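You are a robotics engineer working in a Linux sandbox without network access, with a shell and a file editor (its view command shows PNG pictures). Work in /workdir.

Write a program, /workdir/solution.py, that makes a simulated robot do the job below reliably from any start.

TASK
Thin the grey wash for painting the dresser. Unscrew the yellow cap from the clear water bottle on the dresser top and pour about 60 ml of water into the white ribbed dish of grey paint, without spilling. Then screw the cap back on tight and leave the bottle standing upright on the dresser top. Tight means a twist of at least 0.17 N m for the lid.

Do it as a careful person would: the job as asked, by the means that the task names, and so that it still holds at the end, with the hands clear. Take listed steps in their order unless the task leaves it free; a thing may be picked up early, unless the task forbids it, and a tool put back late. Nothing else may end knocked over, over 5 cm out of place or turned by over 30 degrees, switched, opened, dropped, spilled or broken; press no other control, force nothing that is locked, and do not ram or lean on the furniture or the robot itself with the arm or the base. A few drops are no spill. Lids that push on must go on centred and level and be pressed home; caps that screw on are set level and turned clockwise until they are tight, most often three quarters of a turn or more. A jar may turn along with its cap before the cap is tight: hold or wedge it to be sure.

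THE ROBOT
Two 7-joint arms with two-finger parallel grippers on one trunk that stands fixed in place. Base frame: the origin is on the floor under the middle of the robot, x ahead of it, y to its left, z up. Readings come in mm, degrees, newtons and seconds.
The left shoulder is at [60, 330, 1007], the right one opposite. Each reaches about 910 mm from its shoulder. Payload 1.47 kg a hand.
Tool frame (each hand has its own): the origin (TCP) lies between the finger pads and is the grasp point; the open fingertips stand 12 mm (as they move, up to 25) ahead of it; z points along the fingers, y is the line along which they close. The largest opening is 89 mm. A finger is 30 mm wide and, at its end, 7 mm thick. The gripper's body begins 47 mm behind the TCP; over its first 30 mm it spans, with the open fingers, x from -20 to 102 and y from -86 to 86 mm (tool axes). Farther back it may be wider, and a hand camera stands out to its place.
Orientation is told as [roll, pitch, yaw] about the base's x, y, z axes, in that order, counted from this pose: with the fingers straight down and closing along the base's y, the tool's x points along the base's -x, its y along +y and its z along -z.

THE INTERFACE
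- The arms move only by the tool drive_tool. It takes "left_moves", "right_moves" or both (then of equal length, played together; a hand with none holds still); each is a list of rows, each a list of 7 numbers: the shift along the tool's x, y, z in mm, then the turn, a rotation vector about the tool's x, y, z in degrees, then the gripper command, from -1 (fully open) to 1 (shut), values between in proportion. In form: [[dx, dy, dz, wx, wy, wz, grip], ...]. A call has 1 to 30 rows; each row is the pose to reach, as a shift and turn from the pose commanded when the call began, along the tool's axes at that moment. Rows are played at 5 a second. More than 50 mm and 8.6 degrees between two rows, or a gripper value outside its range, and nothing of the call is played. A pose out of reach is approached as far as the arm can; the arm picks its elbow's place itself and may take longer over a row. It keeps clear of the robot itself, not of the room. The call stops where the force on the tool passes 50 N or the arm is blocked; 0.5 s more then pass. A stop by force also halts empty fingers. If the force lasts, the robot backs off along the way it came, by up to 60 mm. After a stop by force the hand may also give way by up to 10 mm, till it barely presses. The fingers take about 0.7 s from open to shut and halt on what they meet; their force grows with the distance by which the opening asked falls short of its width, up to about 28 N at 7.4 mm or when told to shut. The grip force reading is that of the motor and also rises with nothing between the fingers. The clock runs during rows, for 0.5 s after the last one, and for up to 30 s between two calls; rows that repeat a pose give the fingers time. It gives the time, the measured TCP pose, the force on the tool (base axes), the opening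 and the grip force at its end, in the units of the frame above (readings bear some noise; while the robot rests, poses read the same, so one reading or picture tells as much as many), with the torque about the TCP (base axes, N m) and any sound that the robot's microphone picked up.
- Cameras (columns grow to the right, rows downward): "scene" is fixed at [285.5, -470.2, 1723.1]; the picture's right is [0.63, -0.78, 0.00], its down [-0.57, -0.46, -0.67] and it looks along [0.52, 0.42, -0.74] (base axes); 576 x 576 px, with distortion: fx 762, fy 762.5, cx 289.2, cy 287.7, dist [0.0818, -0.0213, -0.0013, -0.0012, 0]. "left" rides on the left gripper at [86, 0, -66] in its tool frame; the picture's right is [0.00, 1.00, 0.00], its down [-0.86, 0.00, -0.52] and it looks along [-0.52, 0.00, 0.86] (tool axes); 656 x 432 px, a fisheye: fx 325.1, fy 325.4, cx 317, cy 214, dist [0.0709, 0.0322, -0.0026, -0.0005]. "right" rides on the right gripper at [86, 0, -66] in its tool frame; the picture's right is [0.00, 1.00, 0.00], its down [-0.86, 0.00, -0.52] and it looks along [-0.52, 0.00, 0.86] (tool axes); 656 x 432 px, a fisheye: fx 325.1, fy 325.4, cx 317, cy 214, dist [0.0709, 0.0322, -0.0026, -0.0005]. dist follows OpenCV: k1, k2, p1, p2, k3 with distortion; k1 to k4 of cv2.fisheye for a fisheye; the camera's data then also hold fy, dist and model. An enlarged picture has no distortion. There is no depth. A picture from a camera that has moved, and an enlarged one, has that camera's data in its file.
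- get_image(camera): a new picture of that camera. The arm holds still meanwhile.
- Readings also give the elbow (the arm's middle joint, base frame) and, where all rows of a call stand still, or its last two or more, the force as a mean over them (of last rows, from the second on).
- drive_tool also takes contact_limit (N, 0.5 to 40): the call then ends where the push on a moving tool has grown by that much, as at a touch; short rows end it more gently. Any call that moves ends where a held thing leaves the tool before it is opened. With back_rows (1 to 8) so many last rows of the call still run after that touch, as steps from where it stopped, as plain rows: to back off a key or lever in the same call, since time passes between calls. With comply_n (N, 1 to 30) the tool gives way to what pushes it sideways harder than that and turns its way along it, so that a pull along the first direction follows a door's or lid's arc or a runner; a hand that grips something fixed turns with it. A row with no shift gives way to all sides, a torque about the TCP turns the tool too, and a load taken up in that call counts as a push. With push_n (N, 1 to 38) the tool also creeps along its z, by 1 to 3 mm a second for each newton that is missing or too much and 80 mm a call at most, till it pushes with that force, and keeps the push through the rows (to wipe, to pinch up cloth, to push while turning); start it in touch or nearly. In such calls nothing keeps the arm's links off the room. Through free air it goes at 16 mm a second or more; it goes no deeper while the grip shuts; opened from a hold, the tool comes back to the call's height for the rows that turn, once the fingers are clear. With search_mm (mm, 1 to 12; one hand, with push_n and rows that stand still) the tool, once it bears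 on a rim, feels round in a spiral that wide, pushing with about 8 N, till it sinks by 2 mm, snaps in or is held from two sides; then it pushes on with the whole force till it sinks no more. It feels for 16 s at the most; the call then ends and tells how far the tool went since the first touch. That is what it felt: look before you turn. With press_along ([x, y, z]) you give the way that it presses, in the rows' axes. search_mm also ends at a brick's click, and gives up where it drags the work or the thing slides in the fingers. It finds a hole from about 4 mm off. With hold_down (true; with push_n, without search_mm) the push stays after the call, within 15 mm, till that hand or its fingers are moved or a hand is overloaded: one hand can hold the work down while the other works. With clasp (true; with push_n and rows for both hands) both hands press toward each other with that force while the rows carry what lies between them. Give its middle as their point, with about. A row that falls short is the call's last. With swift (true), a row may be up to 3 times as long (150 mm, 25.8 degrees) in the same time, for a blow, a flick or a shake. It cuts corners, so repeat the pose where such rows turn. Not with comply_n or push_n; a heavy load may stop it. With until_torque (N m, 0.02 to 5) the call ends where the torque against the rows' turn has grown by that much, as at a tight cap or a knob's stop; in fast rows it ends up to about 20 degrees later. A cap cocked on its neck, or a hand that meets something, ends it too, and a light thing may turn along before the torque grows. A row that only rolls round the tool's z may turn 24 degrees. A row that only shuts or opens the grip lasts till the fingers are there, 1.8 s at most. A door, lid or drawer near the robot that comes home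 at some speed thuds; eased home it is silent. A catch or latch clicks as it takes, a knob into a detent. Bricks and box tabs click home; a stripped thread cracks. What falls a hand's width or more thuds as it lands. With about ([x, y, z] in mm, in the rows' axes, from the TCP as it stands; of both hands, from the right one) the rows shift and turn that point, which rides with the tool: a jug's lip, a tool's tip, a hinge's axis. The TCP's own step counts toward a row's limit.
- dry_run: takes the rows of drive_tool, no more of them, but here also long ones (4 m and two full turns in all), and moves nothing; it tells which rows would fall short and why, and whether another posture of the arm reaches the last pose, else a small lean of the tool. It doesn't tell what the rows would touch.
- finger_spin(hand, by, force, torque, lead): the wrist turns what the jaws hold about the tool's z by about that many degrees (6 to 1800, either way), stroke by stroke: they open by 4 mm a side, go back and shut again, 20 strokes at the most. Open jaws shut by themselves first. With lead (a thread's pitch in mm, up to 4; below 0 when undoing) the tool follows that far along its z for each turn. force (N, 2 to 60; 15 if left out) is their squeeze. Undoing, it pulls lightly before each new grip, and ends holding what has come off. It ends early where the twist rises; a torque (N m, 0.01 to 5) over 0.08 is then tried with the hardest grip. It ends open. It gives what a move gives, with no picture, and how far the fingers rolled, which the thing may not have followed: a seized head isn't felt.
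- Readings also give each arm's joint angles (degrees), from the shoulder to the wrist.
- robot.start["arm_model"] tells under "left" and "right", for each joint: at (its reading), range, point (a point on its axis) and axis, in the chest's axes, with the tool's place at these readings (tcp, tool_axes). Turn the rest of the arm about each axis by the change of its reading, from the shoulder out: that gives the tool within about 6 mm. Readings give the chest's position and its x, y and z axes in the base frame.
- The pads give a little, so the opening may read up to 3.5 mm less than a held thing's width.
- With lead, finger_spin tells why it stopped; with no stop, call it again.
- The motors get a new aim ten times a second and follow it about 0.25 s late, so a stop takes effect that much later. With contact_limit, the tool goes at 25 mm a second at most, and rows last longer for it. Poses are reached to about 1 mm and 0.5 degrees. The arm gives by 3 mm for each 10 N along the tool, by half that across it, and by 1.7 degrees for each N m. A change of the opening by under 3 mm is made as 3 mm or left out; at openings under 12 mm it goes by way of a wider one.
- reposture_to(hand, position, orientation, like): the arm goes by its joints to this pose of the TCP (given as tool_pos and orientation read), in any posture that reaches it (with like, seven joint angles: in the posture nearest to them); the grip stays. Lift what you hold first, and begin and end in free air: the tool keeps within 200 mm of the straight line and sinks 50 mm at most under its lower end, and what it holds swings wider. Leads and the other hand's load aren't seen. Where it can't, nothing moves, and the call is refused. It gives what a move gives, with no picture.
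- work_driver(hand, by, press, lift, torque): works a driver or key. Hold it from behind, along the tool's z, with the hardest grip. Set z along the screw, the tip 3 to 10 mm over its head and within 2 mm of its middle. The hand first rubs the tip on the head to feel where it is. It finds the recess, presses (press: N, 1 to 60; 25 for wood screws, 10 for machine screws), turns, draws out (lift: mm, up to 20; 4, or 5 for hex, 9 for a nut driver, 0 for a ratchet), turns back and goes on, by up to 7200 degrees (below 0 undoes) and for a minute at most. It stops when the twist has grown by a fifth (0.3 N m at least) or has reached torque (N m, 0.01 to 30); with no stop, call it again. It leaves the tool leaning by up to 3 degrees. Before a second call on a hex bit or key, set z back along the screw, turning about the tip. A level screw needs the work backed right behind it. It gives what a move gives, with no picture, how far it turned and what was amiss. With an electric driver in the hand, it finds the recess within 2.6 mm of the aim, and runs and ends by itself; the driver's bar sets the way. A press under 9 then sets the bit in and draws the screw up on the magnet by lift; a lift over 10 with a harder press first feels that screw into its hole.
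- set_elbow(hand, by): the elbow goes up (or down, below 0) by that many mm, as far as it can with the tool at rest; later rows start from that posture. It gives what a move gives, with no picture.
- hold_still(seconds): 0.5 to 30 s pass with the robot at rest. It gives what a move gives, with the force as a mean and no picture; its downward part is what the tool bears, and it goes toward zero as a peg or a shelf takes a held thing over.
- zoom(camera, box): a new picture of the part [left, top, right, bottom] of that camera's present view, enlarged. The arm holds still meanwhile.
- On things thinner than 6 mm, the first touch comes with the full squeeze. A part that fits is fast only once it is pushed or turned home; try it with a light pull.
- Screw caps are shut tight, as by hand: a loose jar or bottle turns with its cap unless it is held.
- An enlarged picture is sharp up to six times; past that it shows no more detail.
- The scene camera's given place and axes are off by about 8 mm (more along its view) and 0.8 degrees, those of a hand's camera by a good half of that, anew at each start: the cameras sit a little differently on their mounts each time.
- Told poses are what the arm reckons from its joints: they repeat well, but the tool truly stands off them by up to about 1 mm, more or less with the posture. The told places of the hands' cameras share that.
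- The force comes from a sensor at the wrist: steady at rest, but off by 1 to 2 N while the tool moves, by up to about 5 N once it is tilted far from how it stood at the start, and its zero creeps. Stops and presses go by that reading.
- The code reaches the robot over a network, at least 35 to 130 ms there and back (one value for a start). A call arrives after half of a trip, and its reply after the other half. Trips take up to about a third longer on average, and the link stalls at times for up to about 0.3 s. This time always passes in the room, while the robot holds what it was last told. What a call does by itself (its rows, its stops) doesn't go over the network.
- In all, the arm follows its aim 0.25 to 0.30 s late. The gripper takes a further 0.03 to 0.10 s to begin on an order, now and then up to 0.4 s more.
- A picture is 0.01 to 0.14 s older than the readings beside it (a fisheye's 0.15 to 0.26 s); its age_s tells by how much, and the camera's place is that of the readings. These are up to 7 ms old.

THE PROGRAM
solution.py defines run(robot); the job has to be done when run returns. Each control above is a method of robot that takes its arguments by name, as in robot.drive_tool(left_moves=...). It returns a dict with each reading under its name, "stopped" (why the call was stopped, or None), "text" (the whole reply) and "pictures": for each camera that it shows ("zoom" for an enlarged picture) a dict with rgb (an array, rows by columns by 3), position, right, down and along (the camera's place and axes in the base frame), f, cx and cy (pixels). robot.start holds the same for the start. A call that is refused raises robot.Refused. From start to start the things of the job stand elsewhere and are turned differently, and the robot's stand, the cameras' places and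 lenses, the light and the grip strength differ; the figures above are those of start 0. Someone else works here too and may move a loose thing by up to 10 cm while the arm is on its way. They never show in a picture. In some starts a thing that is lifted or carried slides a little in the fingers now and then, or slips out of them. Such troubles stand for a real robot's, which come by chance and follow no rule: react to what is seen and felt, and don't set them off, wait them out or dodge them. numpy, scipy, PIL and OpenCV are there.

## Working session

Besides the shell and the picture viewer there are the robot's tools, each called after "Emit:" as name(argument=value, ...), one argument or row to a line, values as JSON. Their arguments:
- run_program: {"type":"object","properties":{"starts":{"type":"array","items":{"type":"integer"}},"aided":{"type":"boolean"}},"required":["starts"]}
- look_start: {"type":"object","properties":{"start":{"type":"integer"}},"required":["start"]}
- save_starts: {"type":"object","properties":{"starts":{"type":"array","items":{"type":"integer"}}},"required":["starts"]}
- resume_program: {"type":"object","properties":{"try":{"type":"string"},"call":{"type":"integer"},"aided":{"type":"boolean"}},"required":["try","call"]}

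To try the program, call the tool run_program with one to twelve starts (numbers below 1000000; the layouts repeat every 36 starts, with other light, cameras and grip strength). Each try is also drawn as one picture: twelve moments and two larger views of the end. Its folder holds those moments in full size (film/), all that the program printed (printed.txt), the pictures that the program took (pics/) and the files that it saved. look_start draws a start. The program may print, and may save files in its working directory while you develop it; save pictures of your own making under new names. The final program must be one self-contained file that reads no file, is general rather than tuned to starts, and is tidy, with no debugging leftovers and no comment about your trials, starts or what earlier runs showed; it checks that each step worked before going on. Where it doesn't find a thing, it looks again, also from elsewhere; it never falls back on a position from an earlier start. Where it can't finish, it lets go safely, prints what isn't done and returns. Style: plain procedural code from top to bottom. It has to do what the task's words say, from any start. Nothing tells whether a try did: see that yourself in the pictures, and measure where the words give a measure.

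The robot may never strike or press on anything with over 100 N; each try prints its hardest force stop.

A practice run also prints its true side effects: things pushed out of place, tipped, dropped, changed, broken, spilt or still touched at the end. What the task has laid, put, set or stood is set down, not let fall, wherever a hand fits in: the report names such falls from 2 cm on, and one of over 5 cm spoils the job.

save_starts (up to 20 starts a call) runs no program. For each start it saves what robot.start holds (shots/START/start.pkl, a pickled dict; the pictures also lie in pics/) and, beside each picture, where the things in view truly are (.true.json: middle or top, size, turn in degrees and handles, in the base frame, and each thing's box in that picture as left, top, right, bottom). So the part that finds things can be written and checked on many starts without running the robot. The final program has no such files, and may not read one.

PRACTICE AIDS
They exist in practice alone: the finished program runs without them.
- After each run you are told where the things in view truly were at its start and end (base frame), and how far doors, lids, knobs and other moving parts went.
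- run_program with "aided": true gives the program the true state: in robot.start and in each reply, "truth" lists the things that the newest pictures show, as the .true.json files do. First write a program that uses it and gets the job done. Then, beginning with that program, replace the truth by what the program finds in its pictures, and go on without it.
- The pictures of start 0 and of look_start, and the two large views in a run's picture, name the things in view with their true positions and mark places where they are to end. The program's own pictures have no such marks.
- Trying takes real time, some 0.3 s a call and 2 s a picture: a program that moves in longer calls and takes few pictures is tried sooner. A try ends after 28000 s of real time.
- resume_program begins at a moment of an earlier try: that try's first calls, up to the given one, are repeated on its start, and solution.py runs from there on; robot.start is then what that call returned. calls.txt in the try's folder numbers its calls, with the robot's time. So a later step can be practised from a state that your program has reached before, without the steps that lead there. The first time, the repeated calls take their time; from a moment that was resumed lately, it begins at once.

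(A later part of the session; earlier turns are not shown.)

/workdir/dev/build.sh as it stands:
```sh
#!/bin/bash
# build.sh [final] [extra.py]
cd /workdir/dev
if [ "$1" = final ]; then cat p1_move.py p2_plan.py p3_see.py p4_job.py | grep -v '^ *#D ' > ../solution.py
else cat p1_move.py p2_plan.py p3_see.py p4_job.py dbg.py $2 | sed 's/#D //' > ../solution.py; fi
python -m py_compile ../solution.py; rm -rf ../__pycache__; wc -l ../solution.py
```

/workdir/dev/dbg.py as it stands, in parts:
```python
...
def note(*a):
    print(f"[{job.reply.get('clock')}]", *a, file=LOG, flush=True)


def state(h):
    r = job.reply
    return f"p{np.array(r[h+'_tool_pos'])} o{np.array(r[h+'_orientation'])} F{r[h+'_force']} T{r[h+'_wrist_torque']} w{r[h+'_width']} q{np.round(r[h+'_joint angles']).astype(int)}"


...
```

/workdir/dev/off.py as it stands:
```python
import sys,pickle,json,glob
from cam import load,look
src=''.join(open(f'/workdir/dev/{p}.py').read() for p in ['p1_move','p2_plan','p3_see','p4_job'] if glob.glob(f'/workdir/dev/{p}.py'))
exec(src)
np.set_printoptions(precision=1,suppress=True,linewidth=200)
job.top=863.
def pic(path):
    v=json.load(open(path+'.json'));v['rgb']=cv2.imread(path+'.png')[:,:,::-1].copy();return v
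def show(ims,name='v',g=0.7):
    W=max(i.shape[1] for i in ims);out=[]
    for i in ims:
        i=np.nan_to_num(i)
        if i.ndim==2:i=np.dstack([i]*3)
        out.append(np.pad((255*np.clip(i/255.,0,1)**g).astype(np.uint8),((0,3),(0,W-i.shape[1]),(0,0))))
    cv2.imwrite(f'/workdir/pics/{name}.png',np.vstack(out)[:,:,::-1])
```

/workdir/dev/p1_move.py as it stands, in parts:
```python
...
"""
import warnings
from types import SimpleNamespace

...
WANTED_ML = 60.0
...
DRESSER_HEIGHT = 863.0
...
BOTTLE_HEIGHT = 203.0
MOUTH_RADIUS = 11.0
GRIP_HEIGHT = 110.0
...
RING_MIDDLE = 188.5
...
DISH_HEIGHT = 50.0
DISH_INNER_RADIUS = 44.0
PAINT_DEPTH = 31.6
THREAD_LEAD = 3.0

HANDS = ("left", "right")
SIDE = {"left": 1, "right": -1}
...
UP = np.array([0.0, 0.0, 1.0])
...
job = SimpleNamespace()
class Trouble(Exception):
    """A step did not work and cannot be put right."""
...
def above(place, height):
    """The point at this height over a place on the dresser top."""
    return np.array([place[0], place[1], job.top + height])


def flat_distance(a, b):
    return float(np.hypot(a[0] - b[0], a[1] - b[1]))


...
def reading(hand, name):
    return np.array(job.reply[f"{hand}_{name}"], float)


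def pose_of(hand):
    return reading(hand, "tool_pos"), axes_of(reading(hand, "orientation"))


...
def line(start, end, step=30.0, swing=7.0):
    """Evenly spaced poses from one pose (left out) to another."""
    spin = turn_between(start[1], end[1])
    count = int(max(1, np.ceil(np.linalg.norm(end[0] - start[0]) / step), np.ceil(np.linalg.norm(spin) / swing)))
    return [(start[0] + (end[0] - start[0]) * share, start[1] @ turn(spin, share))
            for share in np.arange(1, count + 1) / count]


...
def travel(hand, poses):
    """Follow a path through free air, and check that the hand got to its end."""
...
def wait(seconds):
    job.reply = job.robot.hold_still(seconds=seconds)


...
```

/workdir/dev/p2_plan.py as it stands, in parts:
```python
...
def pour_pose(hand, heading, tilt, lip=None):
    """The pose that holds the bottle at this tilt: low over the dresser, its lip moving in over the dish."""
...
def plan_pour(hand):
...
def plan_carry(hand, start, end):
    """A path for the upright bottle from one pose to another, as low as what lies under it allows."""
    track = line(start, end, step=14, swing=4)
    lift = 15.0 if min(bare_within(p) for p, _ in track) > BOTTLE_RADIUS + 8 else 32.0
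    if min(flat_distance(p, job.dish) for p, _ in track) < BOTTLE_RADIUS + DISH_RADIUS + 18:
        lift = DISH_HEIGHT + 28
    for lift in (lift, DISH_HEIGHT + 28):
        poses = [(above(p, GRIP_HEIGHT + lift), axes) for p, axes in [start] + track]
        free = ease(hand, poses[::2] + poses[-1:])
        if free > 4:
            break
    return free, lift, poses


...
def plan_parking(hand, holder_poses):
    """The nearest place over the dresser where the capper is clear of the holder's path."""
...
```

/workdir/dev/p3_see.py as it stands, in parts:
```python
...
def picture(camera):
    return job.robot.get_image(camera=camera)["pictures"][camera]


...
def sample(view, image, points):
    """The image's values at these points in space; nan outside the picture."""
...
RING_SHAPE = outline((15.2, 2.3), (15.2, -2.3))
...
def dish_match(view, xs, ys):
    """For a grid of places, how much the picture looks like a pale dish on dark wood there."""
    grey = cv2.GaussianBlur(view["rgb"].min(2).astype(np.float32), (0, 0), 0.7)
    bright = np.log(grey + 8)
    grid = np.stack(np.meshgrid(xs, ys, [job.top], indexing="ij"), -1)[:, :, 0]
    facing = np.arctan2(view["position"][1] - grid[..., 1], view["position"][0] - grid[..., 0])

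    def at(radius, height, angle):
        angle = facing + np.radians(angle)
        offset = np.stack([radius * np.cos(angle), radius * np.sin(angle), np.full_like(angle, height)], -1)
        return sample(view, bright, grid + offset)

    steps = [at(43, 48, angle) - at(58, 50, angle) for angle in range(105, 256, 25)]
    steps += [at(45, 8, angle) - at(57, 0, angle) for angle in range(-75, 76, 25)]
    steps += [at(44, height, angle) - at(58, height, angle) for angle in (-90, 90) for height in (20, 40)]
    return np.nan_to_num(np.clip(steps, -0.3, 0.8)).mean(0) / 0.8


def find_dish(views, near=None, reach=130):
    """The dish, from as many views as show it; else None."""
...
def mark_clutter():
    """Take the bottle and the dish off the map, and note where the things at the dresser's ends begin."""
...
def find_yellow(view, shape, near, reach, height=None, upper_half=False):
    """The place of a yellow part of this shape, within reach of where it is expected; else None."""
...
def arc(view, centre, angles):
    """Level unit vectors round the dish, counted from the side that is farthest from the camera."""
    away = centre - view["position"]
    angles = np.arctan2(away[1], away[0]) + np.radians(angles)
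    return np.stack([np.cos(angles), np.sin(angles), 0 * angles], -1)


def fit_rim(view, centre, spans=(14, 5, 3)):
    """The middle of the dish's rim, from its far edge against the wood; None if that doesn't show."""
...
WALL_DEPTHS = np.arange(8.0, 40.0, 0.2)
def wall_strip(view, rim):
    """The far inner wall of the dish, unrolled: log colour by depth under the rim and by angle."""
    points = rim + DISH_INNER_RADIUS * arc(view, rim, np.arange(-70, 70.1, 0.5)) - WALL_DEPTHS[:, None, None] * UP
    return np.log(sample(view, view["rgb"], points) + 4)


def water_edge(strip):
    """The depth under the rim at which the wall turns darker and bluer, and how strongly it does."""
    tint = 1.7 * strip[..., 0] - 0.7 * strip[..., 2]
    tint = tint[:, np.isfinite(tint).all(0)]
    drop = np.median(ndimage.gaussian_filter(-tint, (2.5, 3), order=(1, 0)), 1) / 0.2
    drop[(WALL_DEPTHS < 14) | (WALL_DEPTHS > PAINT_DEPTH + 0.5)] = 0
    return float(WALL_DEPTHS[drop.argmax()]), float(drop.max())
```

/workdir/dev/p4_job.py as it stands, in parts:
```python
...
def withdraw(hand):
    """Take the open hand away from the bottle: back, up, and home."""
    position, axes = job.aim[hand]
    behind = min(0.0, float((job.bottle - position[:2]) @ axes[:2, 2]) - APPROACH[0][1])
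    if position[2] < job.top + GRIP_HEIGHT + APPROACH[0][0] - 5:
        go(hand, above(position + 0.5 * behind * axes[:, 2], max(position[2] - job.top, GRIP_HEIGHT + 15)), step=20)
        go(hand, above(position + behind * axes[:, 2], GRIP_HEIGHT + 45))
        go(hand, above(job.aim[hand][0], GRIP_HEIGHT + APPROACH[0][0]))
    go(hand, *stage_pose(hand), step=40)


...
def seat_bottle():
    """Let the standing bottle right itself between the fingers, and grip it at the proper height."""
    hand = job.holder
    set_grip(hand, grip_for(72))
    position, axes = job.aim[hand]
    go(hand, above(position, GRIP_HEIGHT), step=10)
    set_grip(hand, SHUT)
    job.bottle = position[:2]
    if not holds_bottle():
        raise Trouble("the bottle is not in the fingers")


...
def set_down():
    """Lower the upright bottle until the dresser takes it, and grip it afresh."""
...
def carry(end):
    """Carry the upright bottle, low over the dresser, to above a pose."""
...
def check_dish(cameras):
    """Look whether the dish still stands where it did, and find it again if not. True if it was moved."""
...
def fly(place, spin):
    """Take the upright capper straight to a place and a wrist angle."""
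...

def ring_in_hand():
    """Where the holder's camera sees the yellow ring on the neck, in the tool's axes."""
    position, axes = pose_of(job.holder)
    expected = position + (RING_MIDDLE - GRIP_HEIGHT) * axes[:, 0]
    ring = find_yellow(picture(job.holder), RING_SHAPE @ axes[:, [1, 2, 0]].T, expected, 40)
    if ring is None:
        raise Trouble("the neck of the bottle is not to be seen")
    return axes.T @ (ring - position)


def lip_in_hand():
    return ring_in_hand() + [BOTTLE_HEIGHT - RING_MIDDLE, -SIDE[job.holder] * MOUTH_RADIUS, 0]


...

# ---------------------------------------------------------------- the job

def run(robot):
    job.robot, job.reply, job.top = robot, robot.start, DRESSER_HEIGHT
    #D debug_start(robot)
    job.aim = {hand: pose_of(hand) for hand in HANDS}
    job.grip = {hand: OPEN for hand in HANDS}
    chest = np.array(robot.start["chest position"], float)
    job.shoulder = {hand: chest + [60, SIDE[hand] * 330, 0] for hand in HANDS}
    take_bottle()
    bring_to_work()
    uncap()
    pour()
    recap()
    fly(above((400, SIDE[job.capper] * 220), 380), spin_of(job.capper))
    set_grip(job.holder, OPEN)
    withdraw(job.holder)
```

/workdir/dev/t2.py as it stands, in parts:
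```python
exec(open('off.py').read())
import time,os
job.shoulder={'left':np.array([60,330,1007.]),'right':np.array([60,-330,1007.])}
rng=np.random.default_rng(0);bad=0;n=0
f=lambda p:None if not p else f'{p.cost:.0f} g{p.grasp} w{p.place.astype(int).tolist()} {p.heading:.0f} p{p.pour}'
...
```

```bash
cd /workdir; for r in 013_start28 013_start23; do grep -v '   pic' runs/$r/log.txt | tail -n +6 | awk '/ T [0-9]/{printf "%s:%s/%s/%s ", $3,$5,$6,$NF; next} {print}' | cut -c1-1500; echo; done
```

```text
[30.0] yellow [(array([2.5, 5.1, 0. ]), 0.89)]
[37.4] yellow [(array([-2.5, -1.5,  0. ]), 0.69)]
[37.4] neck [632.7 247.5] half [2.5 3.3 0. ] from tcp [-0.   1.8]
[46.0] cap gripped p[ 632.7  247.2 1066.2] o[-0.2 -0.2 46.6] F[1.1, -0.7, 0.4] T[-0.02, -0.03, -0.01] w31.3 q[  -3   22   16   73   -6   86 -122]
[46.0]   STOP 37 finger_spin it has come off its thread and is still held
[63.2] undone p[ 632.8  248.2 1074.3] o[ -0.2  -0.4 -22.6] F[0.0, 0.0, -0.1] T[0.0, 0.0, 0.0] w31.3 q[ 23  22 -20  72   8  87 161] fingers rolled: -291.0 | strokes: 3 | stopped: it has come off its thread and is still held
[67.2] yellow [(array([2.1, 0.8, 4. ]), 0.14)]
[67.2] lip [97.  12.6  1.6]
[67.2] carry 13 15.0 10
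[70.2] yellow [(array([1.9, 0.6, 3.9]), 0.16)]
[70.2] lip [96.9 12.   1.7]
[73.3] dish [778.6  57.7] None [776.2  45.6 917.7] p[699.8 121.3 987.5] o[-90.1  45.  139.9] F[-0.5, 0.2, -2.8] T[-0.13, -0.04, -0.07] w60.9 q[  12   41   25   88  148   36 -125]
56:30.4/0.19/-2.5 57.5:30.2/0.18/-2.5 59.0:30.0/0.19/-2.5 59.3:30.2/0.19/-2.6 60.8:30.0/0.19/-2.5 61.099999999999994:30.0/0.18/-2.6 61.39999999999999:30.2/0.2/-2.5 62.89999999999999:30.0/0.19/-2.6 63.19999999999999:30.2/0.2/-2.7 64.69999999999999:29.8/0.18/-2.4 64.99999999999999:30.0/0.19/-2.5 65.29999999999998:30.0/0.2/-2.5 65.59999999999998:29.8/0.21/-2.6 65.89999999999998:29.8/0.21/-2.5 66.19999999999997:29.6/0.19/-2.6 66.49999999999997:29.4/0.2/-2.6 66.79999999999997:29.6/0.2/-2.5 67.09999999999997:29.6/0.2/-2.5 67.39999999999996:29.6/0.2/-2.5 67.69999999999996:29.8/0.19/-2.4 67.99999999999996:29.4/0.19/-2.6 68.29999999999995:29.6/0.19/-2.7 68.59999999999995:29.4/0.19/-2.6 68.89999999999995:29.6/0.19/-2.7 69.19999999999995:29.4/0.19/-2.6 69.49999999999994:29.4/0.2/-2.5 69.79999999999994:29.4/0.19/-2.5 70.09999999999994:29.2/0.18/-2.6 70.39999999999993:29.2/0.18/-2.4 70.69999999999993:29.2/0.18/-2.5 70.99999999999993:29.6/0.19/-2.5 71.29999999999993:29.2/0.18/-2.3 71.59999999999992:29.4/0.18/-2.5 71.89999999999992:29.4/0.19/-2.6 72.19999999999992:29.0/0.18/-2.6 72.49999999999991:29.4/0.19/-2.5 72.79999999999991:29.0/0.17/-2.5 73.09999999999991:29.0/0.2/-2.5 73.3999999999999:29.0/0.19/-2.5 73.6999999999999:29.0/0.19/-2.5 73.9999999999999:29.4/0.18/-2.5 74.2999999999999:29.2/0.18/-2.6 74.5999999999999:29.2/0.18/-2.5 74.89999999999989:29.0/0.19/-2.6 75.19999999999989:28.8/0.18/-2.7 [117.4] end (29.999999999999922, 0.20260295271873474)
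[121.4] yellow [(array([1.9, 0.4, 3.8]), 0.14)]
[121.4] lip [96.8 12.2  1.5]
[121.4] carry 13 15.0 10
[124.1]   STOP 145 drive_tool stopped in row 7 (right hand): the force on the tool changed by as much as was asked; the commanded pose now l
[126.0] down at 0.6000000000000227 60.9
[136.5] yellow [(array([ 2.6, -0.2,  0. ]), 0.17), (array([-18. ,  20.1,   0. ]), 4.04), (array([-32.4,  26.9,   0. ]), 3.0)]
[143.6] yellow [(array([-2.4,  3.4,  0. ]), 0.15), (array([ 12. , -20.6,   0. ]), 4.34), (array([ 30.9, -25.2,   0. ]), 3.76)]
[143.6] neck [632.8 247.3] half [ 2.5 -1.8  0. ] from tcp [0.1 1.6]
[149.5]   STOP 163 drive_tool stopped in row 15 (left hand): the force on the tool changed by as much as was asked; the commanded pose now l
[153.0] touch True 3.2999999999999545 p[ 632.5  246.9 1069.5] o[ -0.1  -0.5 -38. ] F[0.3, 0.4, 0.0] T[0.01, -0.02, 0.02] w31.3 q[ 25  22 -23  73   9  86 145]
[153.0]   STOP 164 finger_spin the twist at the wrist rose to the torque asked for
[170.4] spun 0.5 p[ 633.4  246.5 1066.7] o[ 0.1 -0.2 99.2] F[-0.1, 0.1, -0.1] T[-0.01, -0.01, 0.0] w46.9 q[  3  22   7  72  -3  86 -71] fingers rolled: 262.0 | strokes: 3 | stopped: the twist at the wrist rose to the torque asked for

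[21.4] carry 23 15.0 10
[24.4]   STOP 22 drive_tool stopped in row 7 (right hand): the force on the tool changed by as much as was asked; the commanded pose now l
[26.5] down at 0.20000000000004547 60.0
[41.4] yellow [(array([-1.9, -6.3,  0. ]), 0.23)]
[49.6] yellow [(array([-2.5, -6.8,  0. ]), 0.25)]
[49.6] neck [620.8 133.4] half [0.3 0.2 0. ] from tcp [-2.2 -6.6]
[59.0] cap gripped p[ 620.6  133.3 1067. ] o[-0.1 -0.1 36.4] F[1.4, 1.0, 0.2] T[0.0, -0.09, 0.0] w30.8 q[   4   27   23   67  -10   88 -119]
[59.0]   STOP 42 finger_spin it has come off its thread and is still held
[76.7] undone p[ 620.7  132.5 1074.8] o[  0.2   0.  -33. ] F[-0.2, 0.2, -0.2] T[-0.02, -0.04, 0.0] w30.8 q[ 31  27 -17  65   8  90 162] fingers rolled: -291.0 | strokes: 3 | stopped: it has come off its thread and is still held
[80.7] yellow [(array([ 1.1,  4.2, -5.2]), 0.3)]
[80.7] lip [87.8 10.6  4.3]
[80.7] carry 13 15.0 6
[83.3] yellow [(array([ 2.1,  3.5, -5.2]), 0.28)]
[83.3] lip [87.8 10.4  4.1]
[86.6] dish [783.1  70.9] None [785.7  79.7 911.1] p[708.2 128.9 992.1] o[-90.1  45.  140.1] F[0.5, 0.5, -2.7] T[-0.09, -0.14, -0.01] w60.0 q[  17   41   20   85  148   35 -121]
56:30.6/0.14/-2.6 57.5:30.8/0.15/-2.6 59.0:30.6/0.15/-2.7 60.5:30.6/0.17/-2.7 62.0:30.8/0.17/-3.0 63.5:30.6/0.17/-2.9 65.0:30.6/0.17/-2.6 66.5:30.4/0.15/-2.9 68.0:30.6/0.17/-2.8 69.5:30.6/0.13/-2.6 71.0:30.6/0.16/-2.9 72.5:30.6/0.17/-2.8 74.0:30.8/0.17/-2.6 75.5:30.6/0.17/-2.8 77.0:30.6/0.15/-2.9 78.5:30.4/0.17/-2.9 80.0:30.6/0.19/-3.1 81.5:30.6/0.19/-2.8 83.0:30.6/0.22/-2.9 84.5:30.2/0.11/-3.1 86.0:28.0/0.14/-2.7 86.3:25.8/0.14/-2.6 86.6:24.0/0.18/-2.5 86.89999999999999:22.4/0.17/-2.5 [116.2] end (21.399999999999952, 0.1786666363477707)
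[120.9] yellow [(array([ 2.5,  3.8, -4.9]), 0.23)]
[120.9] lip [88.1 10.5  4.5]
[120.9] carry 12 15.0 6
[123.2]   STOP 107 drive_tool stopped in row 7 (right hand): the force on the tool changed by as much as was asked; the commanded pose now l
[125.4] down at 0.20000000000004547 59.7
[136.5] yellow [(array([-2. , -6.7,  0. ]), 0.4), (array([-20.3,  15.1,   0. ]), 2.84), (array([-32.3,  35.3,   0. ]), 4.16)]
[144.2] yellow [(array([-2.3, -5.2,  0. ]), 0.28), (array([ 11.2, -29.7,   0. ]), 2.46), (array([ 31.2, -34.9,   0. ]), 5.28)]
[144.2] neck [620.9 134.1] half [ 0.1 -0.8  0. ] from tcp [-2.1 -5.9]
[150.2]   STOP 125 drive_tool stopped in row 15 (left hand): the force on the tool changed by as much as was asked; the commanded pose now l
[153.9] touch True 2.7000000000000455 p[ 621.   134.1 1069.7] o[  0.2   0.3 -48.9] F[0.4, 0.1, 0.4] T[-0.02, -0.03, 0.01] w30.8 q[ 31  27 -18  66   8  89 146]
[153.9]   STOP 126 finger_spin the twist at the wrist rose to the torque asked for
[171.6] spun -0.40000000000009095 p[ 620.9  133.7 1066.6] o[-0.3 -0.4 87.8] F[-0.5, 0.1, 0.0] T[-0.02, -0.08, 0.0] w46.7 q[ 10  26  14  67  -7  88 -69] fingers rolled: 262.0 | strokes: 3 | stopped: the twist at the wrist rose to the torque asked for
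```

View /workdir/runs/013_start23/film.png

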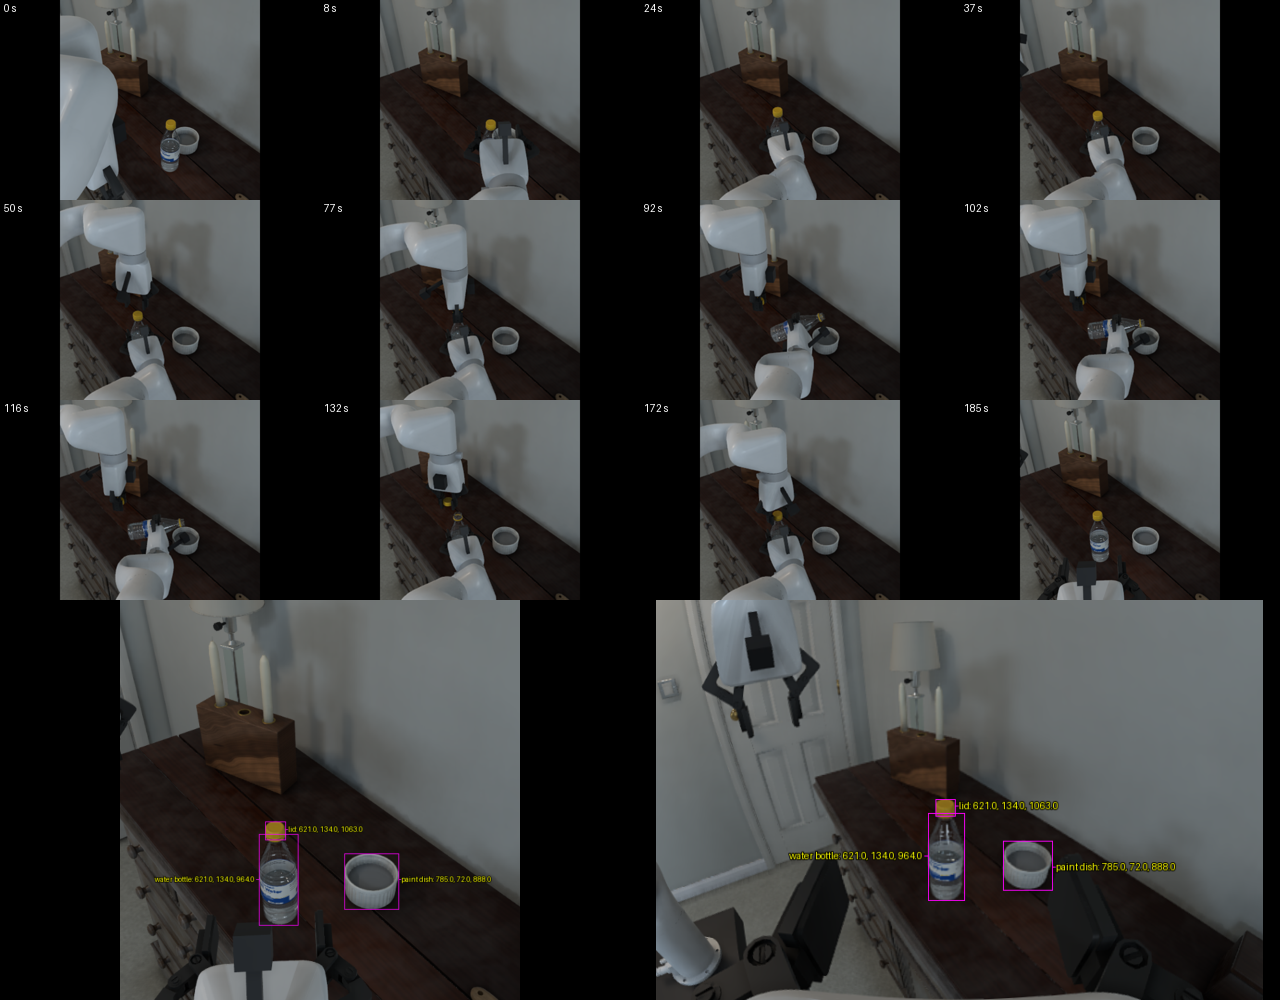

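```bash
cd /workdir/dev; cat >> off.py <<'E'
import re,os
def pour_pics(run):
    """(tilt, clock, path, rim) of the pour pictures in a run's log"""
    out=[];last=None
    for l in open(f'/workdir/runs/{run}/log.txt'):
        m=re.match(r'   pic (\d+) (\w+)',l)
        if m: last=f'/workdir/runs/{run}/pics/{int(m[1]):03d}_{m[2]}'
        m=re.match(r'\[([\d.]+)\] T ([\d.]+) .*\[(.*)\]',l)
        if m: rim=np.array(m[3].split(),float);out.append((float(m[2]),float(m[1]),last,rim))
        m=re.match(r'\[([\d.]+)\] end',l)
        if m: out.append((0,float(m[1]),last,rim))
    return out
E
ls ../runs/013_start23/pics | head -20 | tr '\n' ' '; cat > d2.py <<'E'
exec(open('off.py').read())
ims=[]
for run,idx in (('013_start23',(0,12,18,19,20,21,22,23,24)),('013_start28',(0,44))):
  L=pour_pics(run)
  for k in idx:
    t,c,p,rim=L[k];v=pic(p);rim=fit_rim(v,rim,(6,3));print(t,c,rim,np.array(v['position'])-rim)
    h=np.arange(6,42,.3);pts=rim+44*arc(v,rim,np.arange(-80,80,.25))-h[:,None,None]*UP
    a=sample(v,v['rgb'],pts);a=a/np.nanmedian(a)*260-130;a=np.nan_to_num(a);cv2.putText(a,f'{t:.1f}',(2,12),0,.45,(0,255,0))
    for d in (20,25,30,35): a[int((d-6)/.3),:12]=(255,255,0)
    ims.append(a)
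ims.append(ims[0]*0)
show([np.hstack([ims[i],ims[i+6]]) for i in range(6)],g=1)
E
python d2.py
```

```text
000_left.json 000_left.png 000_right.json 000_right.png 000_scene.json 000_scene.png 002_left.json 002_left.png 003_right.json 003_right.png 004_scene.json 004_scene.png 008_right.json 008_right.png 010_right.json 010_right.png 012_right.json 012_right.png 015_right.json 015_right.png Traceback (most recent call last):
  File "/workdir/dev/d2.py", line 6, in <module>
    t,c,p,rim=L[k];v=pic(p);rim=fit_rim(v,rim,(6,3));print(t,c,rim,np.array(v['position'])-rim)
                     ~~~^^^
  File "<string>", line 8, in pic
FileNotFoundError: [Errno 2] No such file or directory: '/workdir/runs/013_start23/pics/054_right.json'
```

View /workdir/pics/v.png

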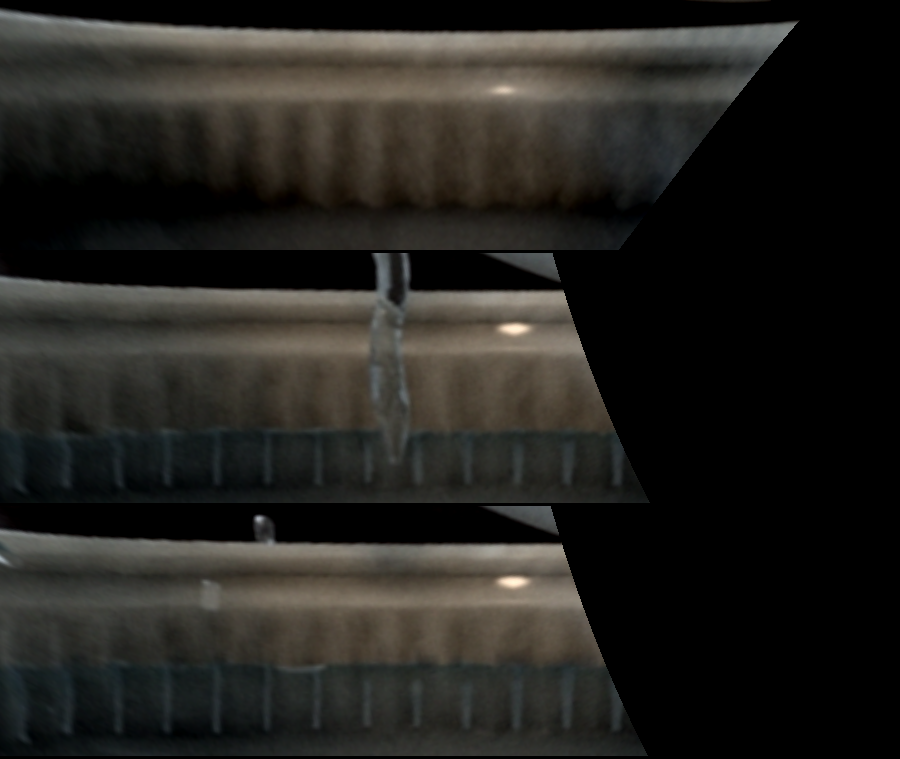

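```bash
cd /workdir/dev; python - <<'E'
s=open('off.py').read()
s=s.replace("    out=[];last=None\n","    out=[];last=None;files=[f[:-4] for f in sorted(glob.glob(f'/workdir/runs/{run}/pics/*.png')) if '/000_' not in f]\n")
s=s.replace("last=f'/workdir/runs/{run}/pics/{int(m[1]):03d}_{m[2]}'","last=files.pop(0)")
open('off.py','w').write(s)
E
grep -c '   pic' ../runs/013_start23/log.txt; ls ../runs/013_start23/pics/*.png | wc -l; python d2.py
```

```text
43
46
56.0 88.1 [785.7  80.5 911.4] [-56.9 -43.7 116.1]
74.0 100.4 [785.5  82.5 910.6] [-53.6 -48.   73.6]
83.0 106.8 [785.6  81.6 913.3] [-52.3 -48.2  58. ]
84.5 107.8 [785.9  81.6 912.9] [-52.2 -48.4  56. ]
86.0 108.8 [786.1  82.1 912.9] [-52.4 -48.8  54.2]
86.3 109.8 [785.8  81.5 913.4] [-51.9 -48.3  52.6]
86.6 110.9 [785.8  81.2 913.7] [-51.9 -48.   52.3]
86.89999999999999 112.0 [785.8  82.2 913. ] [-52.  -48.9  51.8]
0 116.2 [785.6  81.2 912.6] [-53.5 -47.   71.1]
56.0 74.6 [776.1  47.9 914.5] [-63.1 -37.6 108.6]
75.19999999999989 112.8 [777.2  42.2 914.6] [-61.1 -34.9  71. ]
```

View /workdir/pics/v.png

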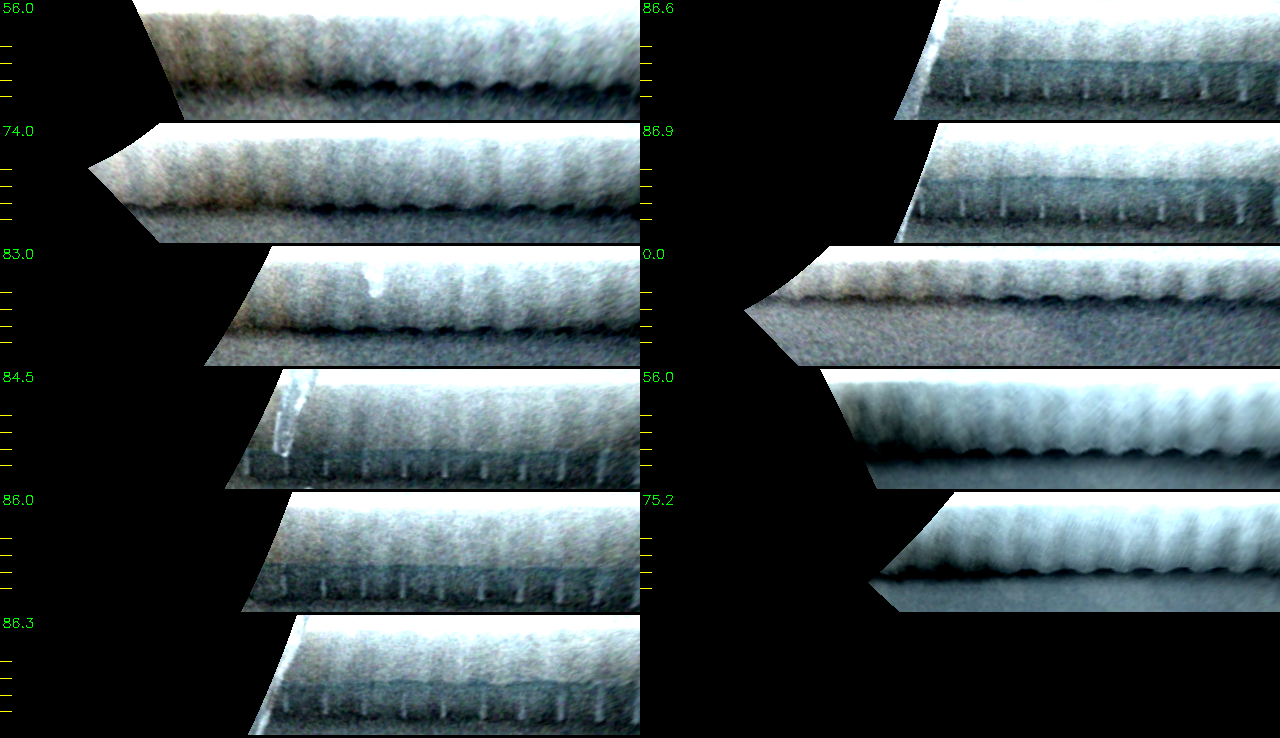

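```bash
cd /workdir/dev
python - <<'E'
s=open('p3_see.py').read()
i=s.index("def water_edge")
s=s[:i]+'''def level_depth(strip, deepest=38.0):
    """How far under the rim the liquid stands: the wall turns darker and bluer there."""
    tint = 1.7 * strip[..., 0] - 0.7 * strip[..., 2]
    tint = tint[:, np.isfinite(tint).all(0)]
    drop = np.median(ndimage.gaussian_filter(-tint, (2.5, 3), order=(1, 0)), 1)
    drop[(WALL_DEPTHS < 14) | (WALL_DEPTHS > deepest)] = 0
    near = abs(WALL_DEPTHS - WALL_DEPTHS[drop.argmax()]) < 0.9
    #D job.strength = drop.max() / 0.2, np.where(abs(WALL_DEPTHS - WALL_DEPTHS[drop.argmax()]) > 2, drop, 0).max() / 0.2
    return float(np.average(WALL_DEPTHS[near], weights=np.maximum(drop[near] - 0.6 * drop.max(), 1e-9)))


'''
s=s.replace('''    return np.nan_to_num(np.clip(steps, -0.3, 0.8)).mean(0) / 0.8
''','''    seen = np.isfinite(steps).sum(0)
    return np.nansum(np.clip(steps, -0.3, 0.8), 0) / np.maximum(0.85 * seen + 0.15 * len(steps), 8) / 0.8
''')
open('p3_see.py','w').write(s)
s=open('p1_move.py').read()
s=s.replace("PAINT_DEPTH = 31.6\n","ML_PER_MM = 5.9\nCHECK_TILT = 56.0\nSTOP_LAG = 0.7\n")
s=s.replace("import warnings\n","import time\nimport warnings\n")
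open('p1_move.py','w').write(s)
s=open('p2_plan.py').read()
s=s.replace("poses = [(above(p, GRIP_HEIGHT + lift), axes) for p, axes in [start] + track]","poses = [(above(p, GRIP_HEIGHT + lift + job.slid), axes) for p, axes in [start] + track]")
open('p2_plan.py','w').write(s)
s=open('off.py').read()
s=s.replace("job.top=863.","job.top=863.;job.slid=0")
open('off.py','w').write(s)

s=open('p4_job.py').read()
s=s.replace("    job.bottle = position[:2]\n    if not holds_bottle","    job.bottle, job.slid = position[:2], 0.0\n    if not holds_bottle")
s=s.replace("job.robot, job.reply, job.top = robot, robot.start, DRESSER_HEIGHT","job.robot, job.reply, job.top, job.slid = robot, robot.start, DRESSER_HEIGHT, 0.0")
i=s.index("def ring_in_hand");j=s.index("# ---------------------------------------------------------------- the job")
s=s[:i]+'''def lip_in_hand(view):
    """The pouring lip in the tool's axes, from where the holder's camera sees the yellow ring on the neck."""
    position, axes = pose_of(job.holder)
    expected = position + (RING_MIDDLE - GRIP_HEIGHT) * axes[:, 0]
    ring = find_yellow(view, RING_SHAPE @ axes[:, [1, 2, 0]].T, expected, 40)
    if ring is None:
        raise Trouble("the neck of the bottle is not to be seen")
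    return axes.T @ (ring - position) + [BOTTLE_HEIGHT - RING_MIDDLE, -SIDE[job.holder] * MOUTH_RADIUS, 0]


def watch_bottle():
    """Take the holder's picture, and follow the bottle if it has slid in the fingers."""
    view = picture(job.holder)
    lip = lip_in_hand(view)
    if np.linalg.norm(lip - job.lip) > 3:
        #D note("SLID", lip - job.seated_lip)
        job.lip, job.slid = lip, max(0.0, job.seated_lip[0] - lip[0])
    return view


def tilt_to(tilt, rate=4.0):
    """Turn the bottle to a tilt, by this many degrees a row."""
    hand = job.holder
    count = int(max(1, np.ceil(abs(tilt - job.tilt) / rate)))
    poses = [job.aim[hand]]
    for angle in np.linspace(job.tilt, tilt, count + 1)[1:]:
        poses += line(poses[-1], pour_pose(hand, job.plan.pour, angle, job.lip), step=25, swing=8.2)
    job.tilt = tilt
    travel(hand, poses[1:])


def read_level(deepest=38.0):
    """The depth of the liquid under the rim; None if the dish is not under the lip."""
    view = watch_bottle()
    rim = fit_rim(view, job.rim, (6, 3))
    if rim is None:
        return None
    job.rim = rim
    depth = level_depth(wall_strip(view, rim), deepest)
    #D note("T", round(job.tilt, 2), round(depth, 2), "%.2f %.2f" % job.strength, rim, job.reply.get(job.holder + "_mean force", reading(job.holder, "force"))[2])
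    return depth


def still_level():
    """The level at rest, always from the same pose, so that two readings differ only by the rise."""
    tilt_to(CHECK_TILT)
    wait(3.0)
    return read_level()


def reach_dish():
    """Bring the open bottle to the dish and tilt it part way. False if the dish is no longer there."""
    hand = job.holder
    start = pour_pose(hand, job.plan.pour, 0)
    path = plan_carry(hand, job.work, start)[2][::2]
    fly(*plan_parking(job.capper, path + [pour_pose(hand, job.plan.pour, tilt) for tilt in range(0, 100, 12)]))
    job.seated_lip = job.lip = lip_in_hand(picture(hand))
    if check_dish([job.capper, "scene"]):
        return False
    carry(start)
    watch_bottle()
    if check_dish([job.capper, "scene"]):
        return False
    tilt_to(45)
    view = watch_bottle()
    place = find_dish([view], job.dish, 110)
    rim = fit_rim(view, above(job.dish if place is None else place, DISH_HEIGHT))
    #D note("dish", job.dish, place, rim, state(hand))
    if rim is None:
        return False
    moved = flat_distance(rim, job.dish)
    job.dish, job.rim = rim[:2], rim
    return moved < 30


def run_water(wanted, tilt, step):
    """Tilt on from this angle until water runs, keep up a thin stream, and cut it off at the wanted ml."""
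    tilt_to(tilt)
    dry, poured = [], []
    while job.tilt < 105:
        began = job.reply["clock"]
        depth = read_level(np.median(dry[-4:]) + 1.5 if dry else 38.0)
        if depth is None:
            break
        risen = np.median(dry[-4:]) - depth if dry else 0.0
        if not poured and risen < 0.9:
            dry.append(depth)
            tilt_to(job.tilt + step)
            last = began, max(0.0, risen) * ML_PER_MM
            continue
        poured = (poured or [last]) + [(began, risen * ML_PER_MM)]
        (before, less), (now, amount) = poured[-3:][0], poured[-1]
        rate = max(0.5, (amount - less) / (now - before))
        left = (wanted - amount) / rate - STOP_LAG
        #D note("   poured", round(amount, 1), "rate", round(rate, 1), "left", round(left, 2))
        if left < 0.7:
            time.sleep(max(0.0, left))
            break
        if rate < 4.5 and wanted - amount > 6:
            tilt_to(job.tilt + 0.6)
        else:
            wait(0.5)
    steepest = job.tilt
    tilt_to(max(CHECK_TILT, job.tilt - 14), rate=7.0)
    return steepest


def put_back():
    """Right the bottle and stand it at the work place again."""
    if job.tilt:
        tilt_to(0)
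        watch_bottle()
    if flat_distance(job.aim[job.holder][0], job.work[0]) > 1:
        carry(job.work)
        set_down()


def pour():
    for _ in range(4):
        if reach_dish():
            break
        print("The dish is not where it was; looking again.")
        put_back()
        check_dish([job.capper, "scene"])
        mark_clutter()
        plan = plan_pour(job.holder)
        if not plan:
            raise Trouble("the dish is out of reach")
        job.plan.pour = plan[2]
    else:
        raise Trouble("the dish is not to be found")
    before = still_level()
    job.poured, tilt, step = 0.0, CHECK_TILT + 8, 1.2
    for _ in range(3):
        tilt, step = run_water(WANTED_ML - job.poured, tilt, step) - 4, 0.5
        #D wait(3); read_level()
        job.poured = (before - still_level()) * ML_PER_MM
        #D note("POURED", round(job.poured, 1))
        if job.poured > WANTED_ML - 7:
            break
    put_back()


'''+s[j:]
s=s.replace("job.robot, job.reply, job.top, job.slid = robot, robot.start, DRESSER_HEIGHT, 0.0","job.robot, job.reply, job.top, job.slid, job.tilt = robot, robot.start, DRESSER_HEIGHT, 0.0, 0.0")
open('p4_job.py','w').write(s)
s=open('dbg.py').read()
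s+='''

_run = run


def run(robot):
    try:
        _run(robot)
    except Exception as e:
        import traceback
        note("EXC", repr(e), [f.name for f in traceback.extract_tb(e.__traceback__)][2:])
        print("EXC", repr(e))
        job.reply = robot.hold_still(seconds=1)
        for h in HANDS:
            note(h, state(h))
        for c in ("left", "right", "scene"):
            picture(c)
'''
open('dbg.py','w').write(s)
E
cat > lg.py <<'E'
import sys,glob,re
# compact log view: lg.py RUNPREFIX [all]
for d in sorted(glob.glob(f'/workdir/runs/{sys.argv[1]}*')):
    print('==',d.split('/')[-1]);T=[];full=len(sys.argv)>2
    for l in open(d+'/log.txt'):
        l=l.rstrip()
        if l.startswith('   pic') or ' yellow ' in l: continue
        m=re.match(r'\[([\d.]+)\] T ([\d.]+) ([\d.]+) ([\d.]+) ([\d.]+)',l)
        if m: T.append(f'{float(m[2]):.1f}:{float(m[3]):.1f}'+(f'({m[4][1:]}/{m[5][1:]})' if float(m[5])>.55*float(m[4]) else ''));continue
        if 'poured ' in l: continue
        if T: print('   ',' '.join(T[:2]+['..']+T[-11:] if len(T)>14 else T));T=[]
        if not full and re.search(r'changed by as much|come off its|twist at the wrist rose to the torque asked for$|cap gripped|\] (undone|neck|carry|touch)',l): continue
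        l=re.sub(r' (p|o|F|T|q)\[[^\]]*\]','',l) if not full and 'EXC' not in l and not re.search(r'\] (left|right) ',l) else l
        l=l.replace('namespace','').replace('array','').replace('np.float64','').replace('the twist at the wrist rose to the torque asked for','tight')
        print(re.sub(r'(\.\d\d)\d+',r'\1',l)[:230])
E
./build.sh
```

```text
1175 ../solution.py
```

Emit:
run_program(
  starts=[28,34,0,2,4,5],
  aided=true,
)

```text
start 28: the program ran to its end; ended at 177 s after 138 calls; force stops 0; side effects: none; picture: runs/014_start28/film.png
truly, at the start (base frame, mm): water bottle middle [633.0, 247.0, 964.0], turned -144.0 degrees; paint dish middle [778.0, 52.0, 888.0], turned 65.0 degrees; lid middle [633.0, 247.0, 1063.0], turned -144.0 degrees
truly, at the end (base frame, mm): water bottle middle [634.0, 248.0, 964.0], turned -145.0 degrees; paint dish middle [778.0, 52.0, 888.0], turned 65.0 degrees; lid middle [634.0, 248.0, 1063.0], turned -139.0 degrees; paint brush middle [610.0, -194.0, 871.0], turned -90.0 degrees
truly, parts that move: long drawer slides from 0 (shut) to 300 (open) mm: 0 at the start, 0 to 0 on the way, 0 at the end; left small drawer slides from 0 (shut) to 300 (open) mm: 0 at the start, 0 to 0 on the way, 0 at the end

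start 34: the program ran to its end; ended at 186 s after 140 calls; force stops 0; side effects: none; picture: runs/014_start34/film.png
truly, at the start (base frame, mm): water bottle middle [598.0, 130.0, 964.0], turned -51.0 degrees; paint dish middle [761.0, 22.0, 888.0], turned 44.0 degrees; lid middle [598.0, 130.0, 1063.0], turned -51.0 degrees; paint brush middle [560.0, -130.0, 871.0], turned -90.0 degrees
truly, at the end (base frame, mm): water bottle middle [603.0, 131.0, 964.0], turned -50.0 degrees; paint dish middle [761.0, 22.0, 888.0], turned 44.0 degrees; lid middle [603.0, 131.0, 1063.0], turned -161.0 degrees; paint brush middle [560.0, -130.0, 871.0], turned -90.0 degrees
truly, parts that move: long drawer slides from 0 (shut) to 300 (open) mm: 0 at the start, 0 to 0 on the way, 0 at the end; keepsake box lid turns from 0 (shut) to 100 (open) degrees: -0 at the start, -0 to -0 on the way, -0 at the end

start 0: the program ran to its end; ended at 200 s after 153 calls; force stops 0; side effects: none; picture: runs/014_start0/film.png
truly, at the start (base frame, mm): water bottle middle [652.0, -143.0, 964.0], turned -75.0 degrees; paint dish middle [829.0, -141.0, 888.0], turned -178.0 degrees; lid middle [652.0, -143.0, 1063.0], turned -75.0 degrees
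truly, at the end (base frame, mm): water bottle middle [637.0, -203.0, 964.0], turned -85.0 degrees; paint dish middle [829.0, -141.0, 888.0], turned -178.0 degrees; lid middle [637.0, -203.0, 1063.0], turned -81.0 degrees
truly, parts that move: long drawer slides from 0 (shut) to 300 (open) mm: 0 at the start, 0 to 0 on the way, 0 at the end; keepsake box lid turns from 0 (shut) to 100 (open) degrees: -0 at the start, -0 to -0 on the way, -0 at the end

start 2: the program ran to its end; ended at 201 s after 145 calls; force stops 0; side effects: none; picture: runs/014_start2/film.png
truly, at the start (base frame, mm): water bottle middle [593.0, 273.0, 964.0], turned 79.0 degrees; paint dish middle [883.0, 175.0, 888.0], turned 154.0 degrees; lid middle [593.0, 273.0, 1063.0], turned 79.0 degrees
truly, at the end (base frame, mm): water bottle middle [575.0, -36.0, 964.0], turned 74.0 degrees; paint dish middle [883.0, 175.0, 888.0], turned 154.0 degrees; lid middle [575.0, -36.0, 1063.0], turned 86.0 degrees
truly, parts that move: long drawer slides from 0 (shut) to 300 (open) mm: 0 at the start, 0 to 0 on the way, 0 at the end; keepsake box lid turns from 0 (shut) to 100 (open) degrees: -0 at the start, -0 to -0 on the way, -0 at the end

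start 4: the program ran to its end; ended at 26 s after 26 calls; force stops 0; side effects: water is still touched; picture: runs/014_start4/film.png
truly, at the start (base frame, mm): water bottle middle [554.0, 110.0, 964.0], turned -138.0 degrees; paint dish middle [582.0, -20.0, 888.0], turned -28.0 degrees; lid middle [554.0, 110.0, 1063.0], turned -138.0 degrees
truly, at the end (base frame, mm): water bottle middle [616.0, 191.0, 964.0], turned -96.0 degrees; paint dish middle [582.0, -20.0, 888.0], turned -28.0 degrees; lid middle [635.0, 228.0, 1053.0], turned -96.0 degrees; dinner candle middle [840.0, 484.0, 1089.0], turned -90.0 degrees; long drawer middle [692.0, 0.0, 692.0], slid to 0.0 (shut 0.0, open 300.0); wooden candle block middle [817.0, 550.0, 948.0], turned -71.0 degrees
truly, parts that move: long drawer slides from 0 (shut) to 300 (open) mm: 0 at the start, 0 to 0 on the way, 0 at the end
EXC Trouble('the right hand did not reach its place')

start 5: the program ran to its end; ended at 93 s after 79 calls; force stops 0; side effects: none; picture: runs/014_start5/film.png
truly, at the start (base frame, mm): water bottle middle [689.0, -61.0, 964.0], turned -55.0 degrees; paint dish middle [548.0, -13.0, 888.0], turned 14.0 degrees; lid middle [689.0, -61.0, 1063.0], turned -55.0 degrees
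truly, at the end (base frame, mm): water bottle middle [689.0, -61.0, 964.0], turned -55.0 degrees; paint dish middle [548.0, -13.0, 888.0], turned 14.0 degrees; lid middle [689.0, -61.0, 1063.0], turned -55.0 degrees
truly, parts that move: long drawer slides from 0 (shut) to 300 (open) mm: 0 at the start, 0 to 0 on the way, 0 at the end; keepsake box lid turns from 0 (shut) to 100 (open) degrees: -0 at the start, -0 to -0 on the way, -0 at the end
The bottle is not where it was; looking again.
The bottle is not where it was; looking again.
The bottle is not where it was; looking again.
The bottle is not where it was; looking again.
The bottle is not where it was; looking again.
EXC Trouble('the bottle could not be gripped')
```

```bash
cd /workdir/dev; python lg.py 014
```

```text
== 014_start0
[1.8] plan left 500.0 [ 643.3 -142.1] [ 822.3 -140.8] (cost=146.98, grasp=-60, pour=-50, place=([ 635., -200.]), heading=-70)
[26.2] down at 0.10 58.9
[80.9] dish now None was [ 822.3 -140.8]
[83.6] SLID [ -2.2   3.4 -15.3]
[83.6] dish now None was [ 822.3 -140.8]
[86.8] SLID [ 0.   0.2 -0.4]
[86.8] dish [ 822.3 -140.8] [ 834.8 -143.2] [ 833.1 -138.6  911.7] w58.9
    56.0:31.1 64.0:30.3(.07/.05) .. 81.4:28.0(.09/.06) 82.0:26.3(.09/.06) 82.0:25.3(.09/.06) 82.0:24.0 82.0:23.5 82.0:22.7(.11/.07) 82.6:22.6(.10/.06) 83.2:22.1(.11/.07) 83.8:20.6 69.8:20.1(.11/.07) 56.0:20.8
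[131.6] POURED 61.1
[141.0] down at 0.39 58.9
== 014_start2
[1.6] plan left 504.0 [583.9 267.7] [869.3 169.5] (cost=(260.21), grasp=-50, pour=-50, place=([579., -40.]), heading=-60)
[29.2] down at 0.5 58.9
[93.8] dish [869.3 169.5] [891.9 171.7] [897.  169.6 906. ] w58.9
    56.0:31.6(.06/.04) 64.0:30.9(.08/.05) .. 77.2:31.0(.07/.04) 78.4:31.5(.07/.05) 79.6:31.1 80.8:31.4(.07/.05) 82.0:29.4(.08/.05) 82.0:31.0 82.6:30.4 83.2:30.1 83.8:28.8 83.8:27.8 83.8:27.5
[119.8] SLID [-0.9  1.   2.9]
    84.4:25.7 84.4:24.6 84.4:23.9 84.4:23.2 85.0:22.5 85.6:21.6 71.6:20.2(.08/.06) 56.0:20.7(.08/.06)
[134.5] POURED 64.3
[145.8] down at 0.5 58.3
== 014_start28
[1.6] plan right 464.0 [630.5 251.2] [778.6  57.7] (cost=122.86, grasp=65, pour=50, place=([630.5, 251.2]), heading=65.0)
[67.8] dish now None was [778.6  57.7]
[71.0] dish [778.6  57.7] [781.6  51.3] [776.8  44.2 917.8] w60.9
    56.0:30.1 64.0:30.0 .. 83.2:25.7 83.2:25.0 83.2:24.4 83.8:23.7 84.4:22.6 84.4:21.2 84.4:20.6 84.4:20.0 85.0:19.2 71.0:19.3 56.0:20.0
[110.4] POURED 60.0
[118.6] down at -0.20 60.9
== 014_start34
[1.8] plan right 420.0 [603.7 133.7] [766.9  24.8] (cost=108.90, grasp=65, pour=50, place=([603.7, 133.7]), heading=65.0)
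[70.6] dish [766.9  24.8] [753.3  18.4] [758.1  17.6 907.6] w60.8
    56.0:29.9 64.0:29.8 .. 84.4:26.6 85.0:25.4 85.0:24.2 85.0:23.0 85.0:22.1 85.0:21.6 85.6:21.2 86.2:20.4 86.8:19.6 72.8:18.4 56.0:18.6
[110.4] POURED 66.3
[119.2] down at 0.29 60.8
== 014_start4
[1.4] plan right 508.0 [558.7 107. ] [586.6 -23.4] (cost=(245.80), grasp=60, pour=60, place=([558.7, 107. ]), heading=60)
[20.4] dish now [563.8   9.4] was [586.6 -23.4]
[24.5] EXC Trouble('the right hand did not reach its place') ['bring_to_work', 'carry', 'travel']
[26.0] left p[ 379.4  169.9 1309.6] o[ -0.1 -17.7   0.1] F[0.9, -0.2, -1.0] T[0.02, 0.08, 0.01] w88.8 q[  58  -21  -15   83  -18  104 -143]
[26.0] right p[ 620.8  202.  1012.1] o[ -89.3   89.1 -169.2] F[-4.2, -1.3, 7.2] T[-0.34, 0.63, -0.27] w53.6 q[  20   54   14   64   89   69 -118]
== 014_start5
[1.2] plan left 456.0 [682.2 -67.1] [544.1 -20.1] (cost=(274.65), grasp=-55, pour=-65, place=([ 511., -180.]), heading=-70)
[22.9] plan left 448.0 [679.7 -67.3] [540.6 -20.3] (cost=(270.19), grasp=-55, pour=-65, place=([ 503., -160.]), heading=-70)
[43.1] plan left 448.0 [679.8 -67. ] [540.3 -20.1] (cost=(271.08), grasp=-55, pour=-65, place=([ 503., -160.]), heading=-70)
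[59.4] plan left 448.0 [679.8 -67.3] [540.8 -20.2] (cost=(268.92), grasp=-55, pour=-65, place=([ 503., -160.]), heading=-70)
[77.2] plan left 448.0 [679.9 -67.3] [540.2 -20.1] (cost=(271.46), grasp=-55, pour=-65, place=([ 503., -160.]), heading=-70)
[91.4] EXC Trouble('the bottle could not be gripped') ['take_bottle']
[93.0] left p[ 429.9  150.  1240. ] o[-108.5   90.    16.5] F[-0.7, 1.3, 0.6] T[0.07, 0.08, -0.03] w88.8 q[   6  -48    0  148   99   49 -104]
[93.0] right p[ 379.7 -170.  1310.5] o[ -0.1 -18.   -0.1] F[-0.1, 0.1, 0.3] T[-0.01, -0.02, 0.01] w88.8 q[  74  -23  -24   82  -24  106 -138]
```

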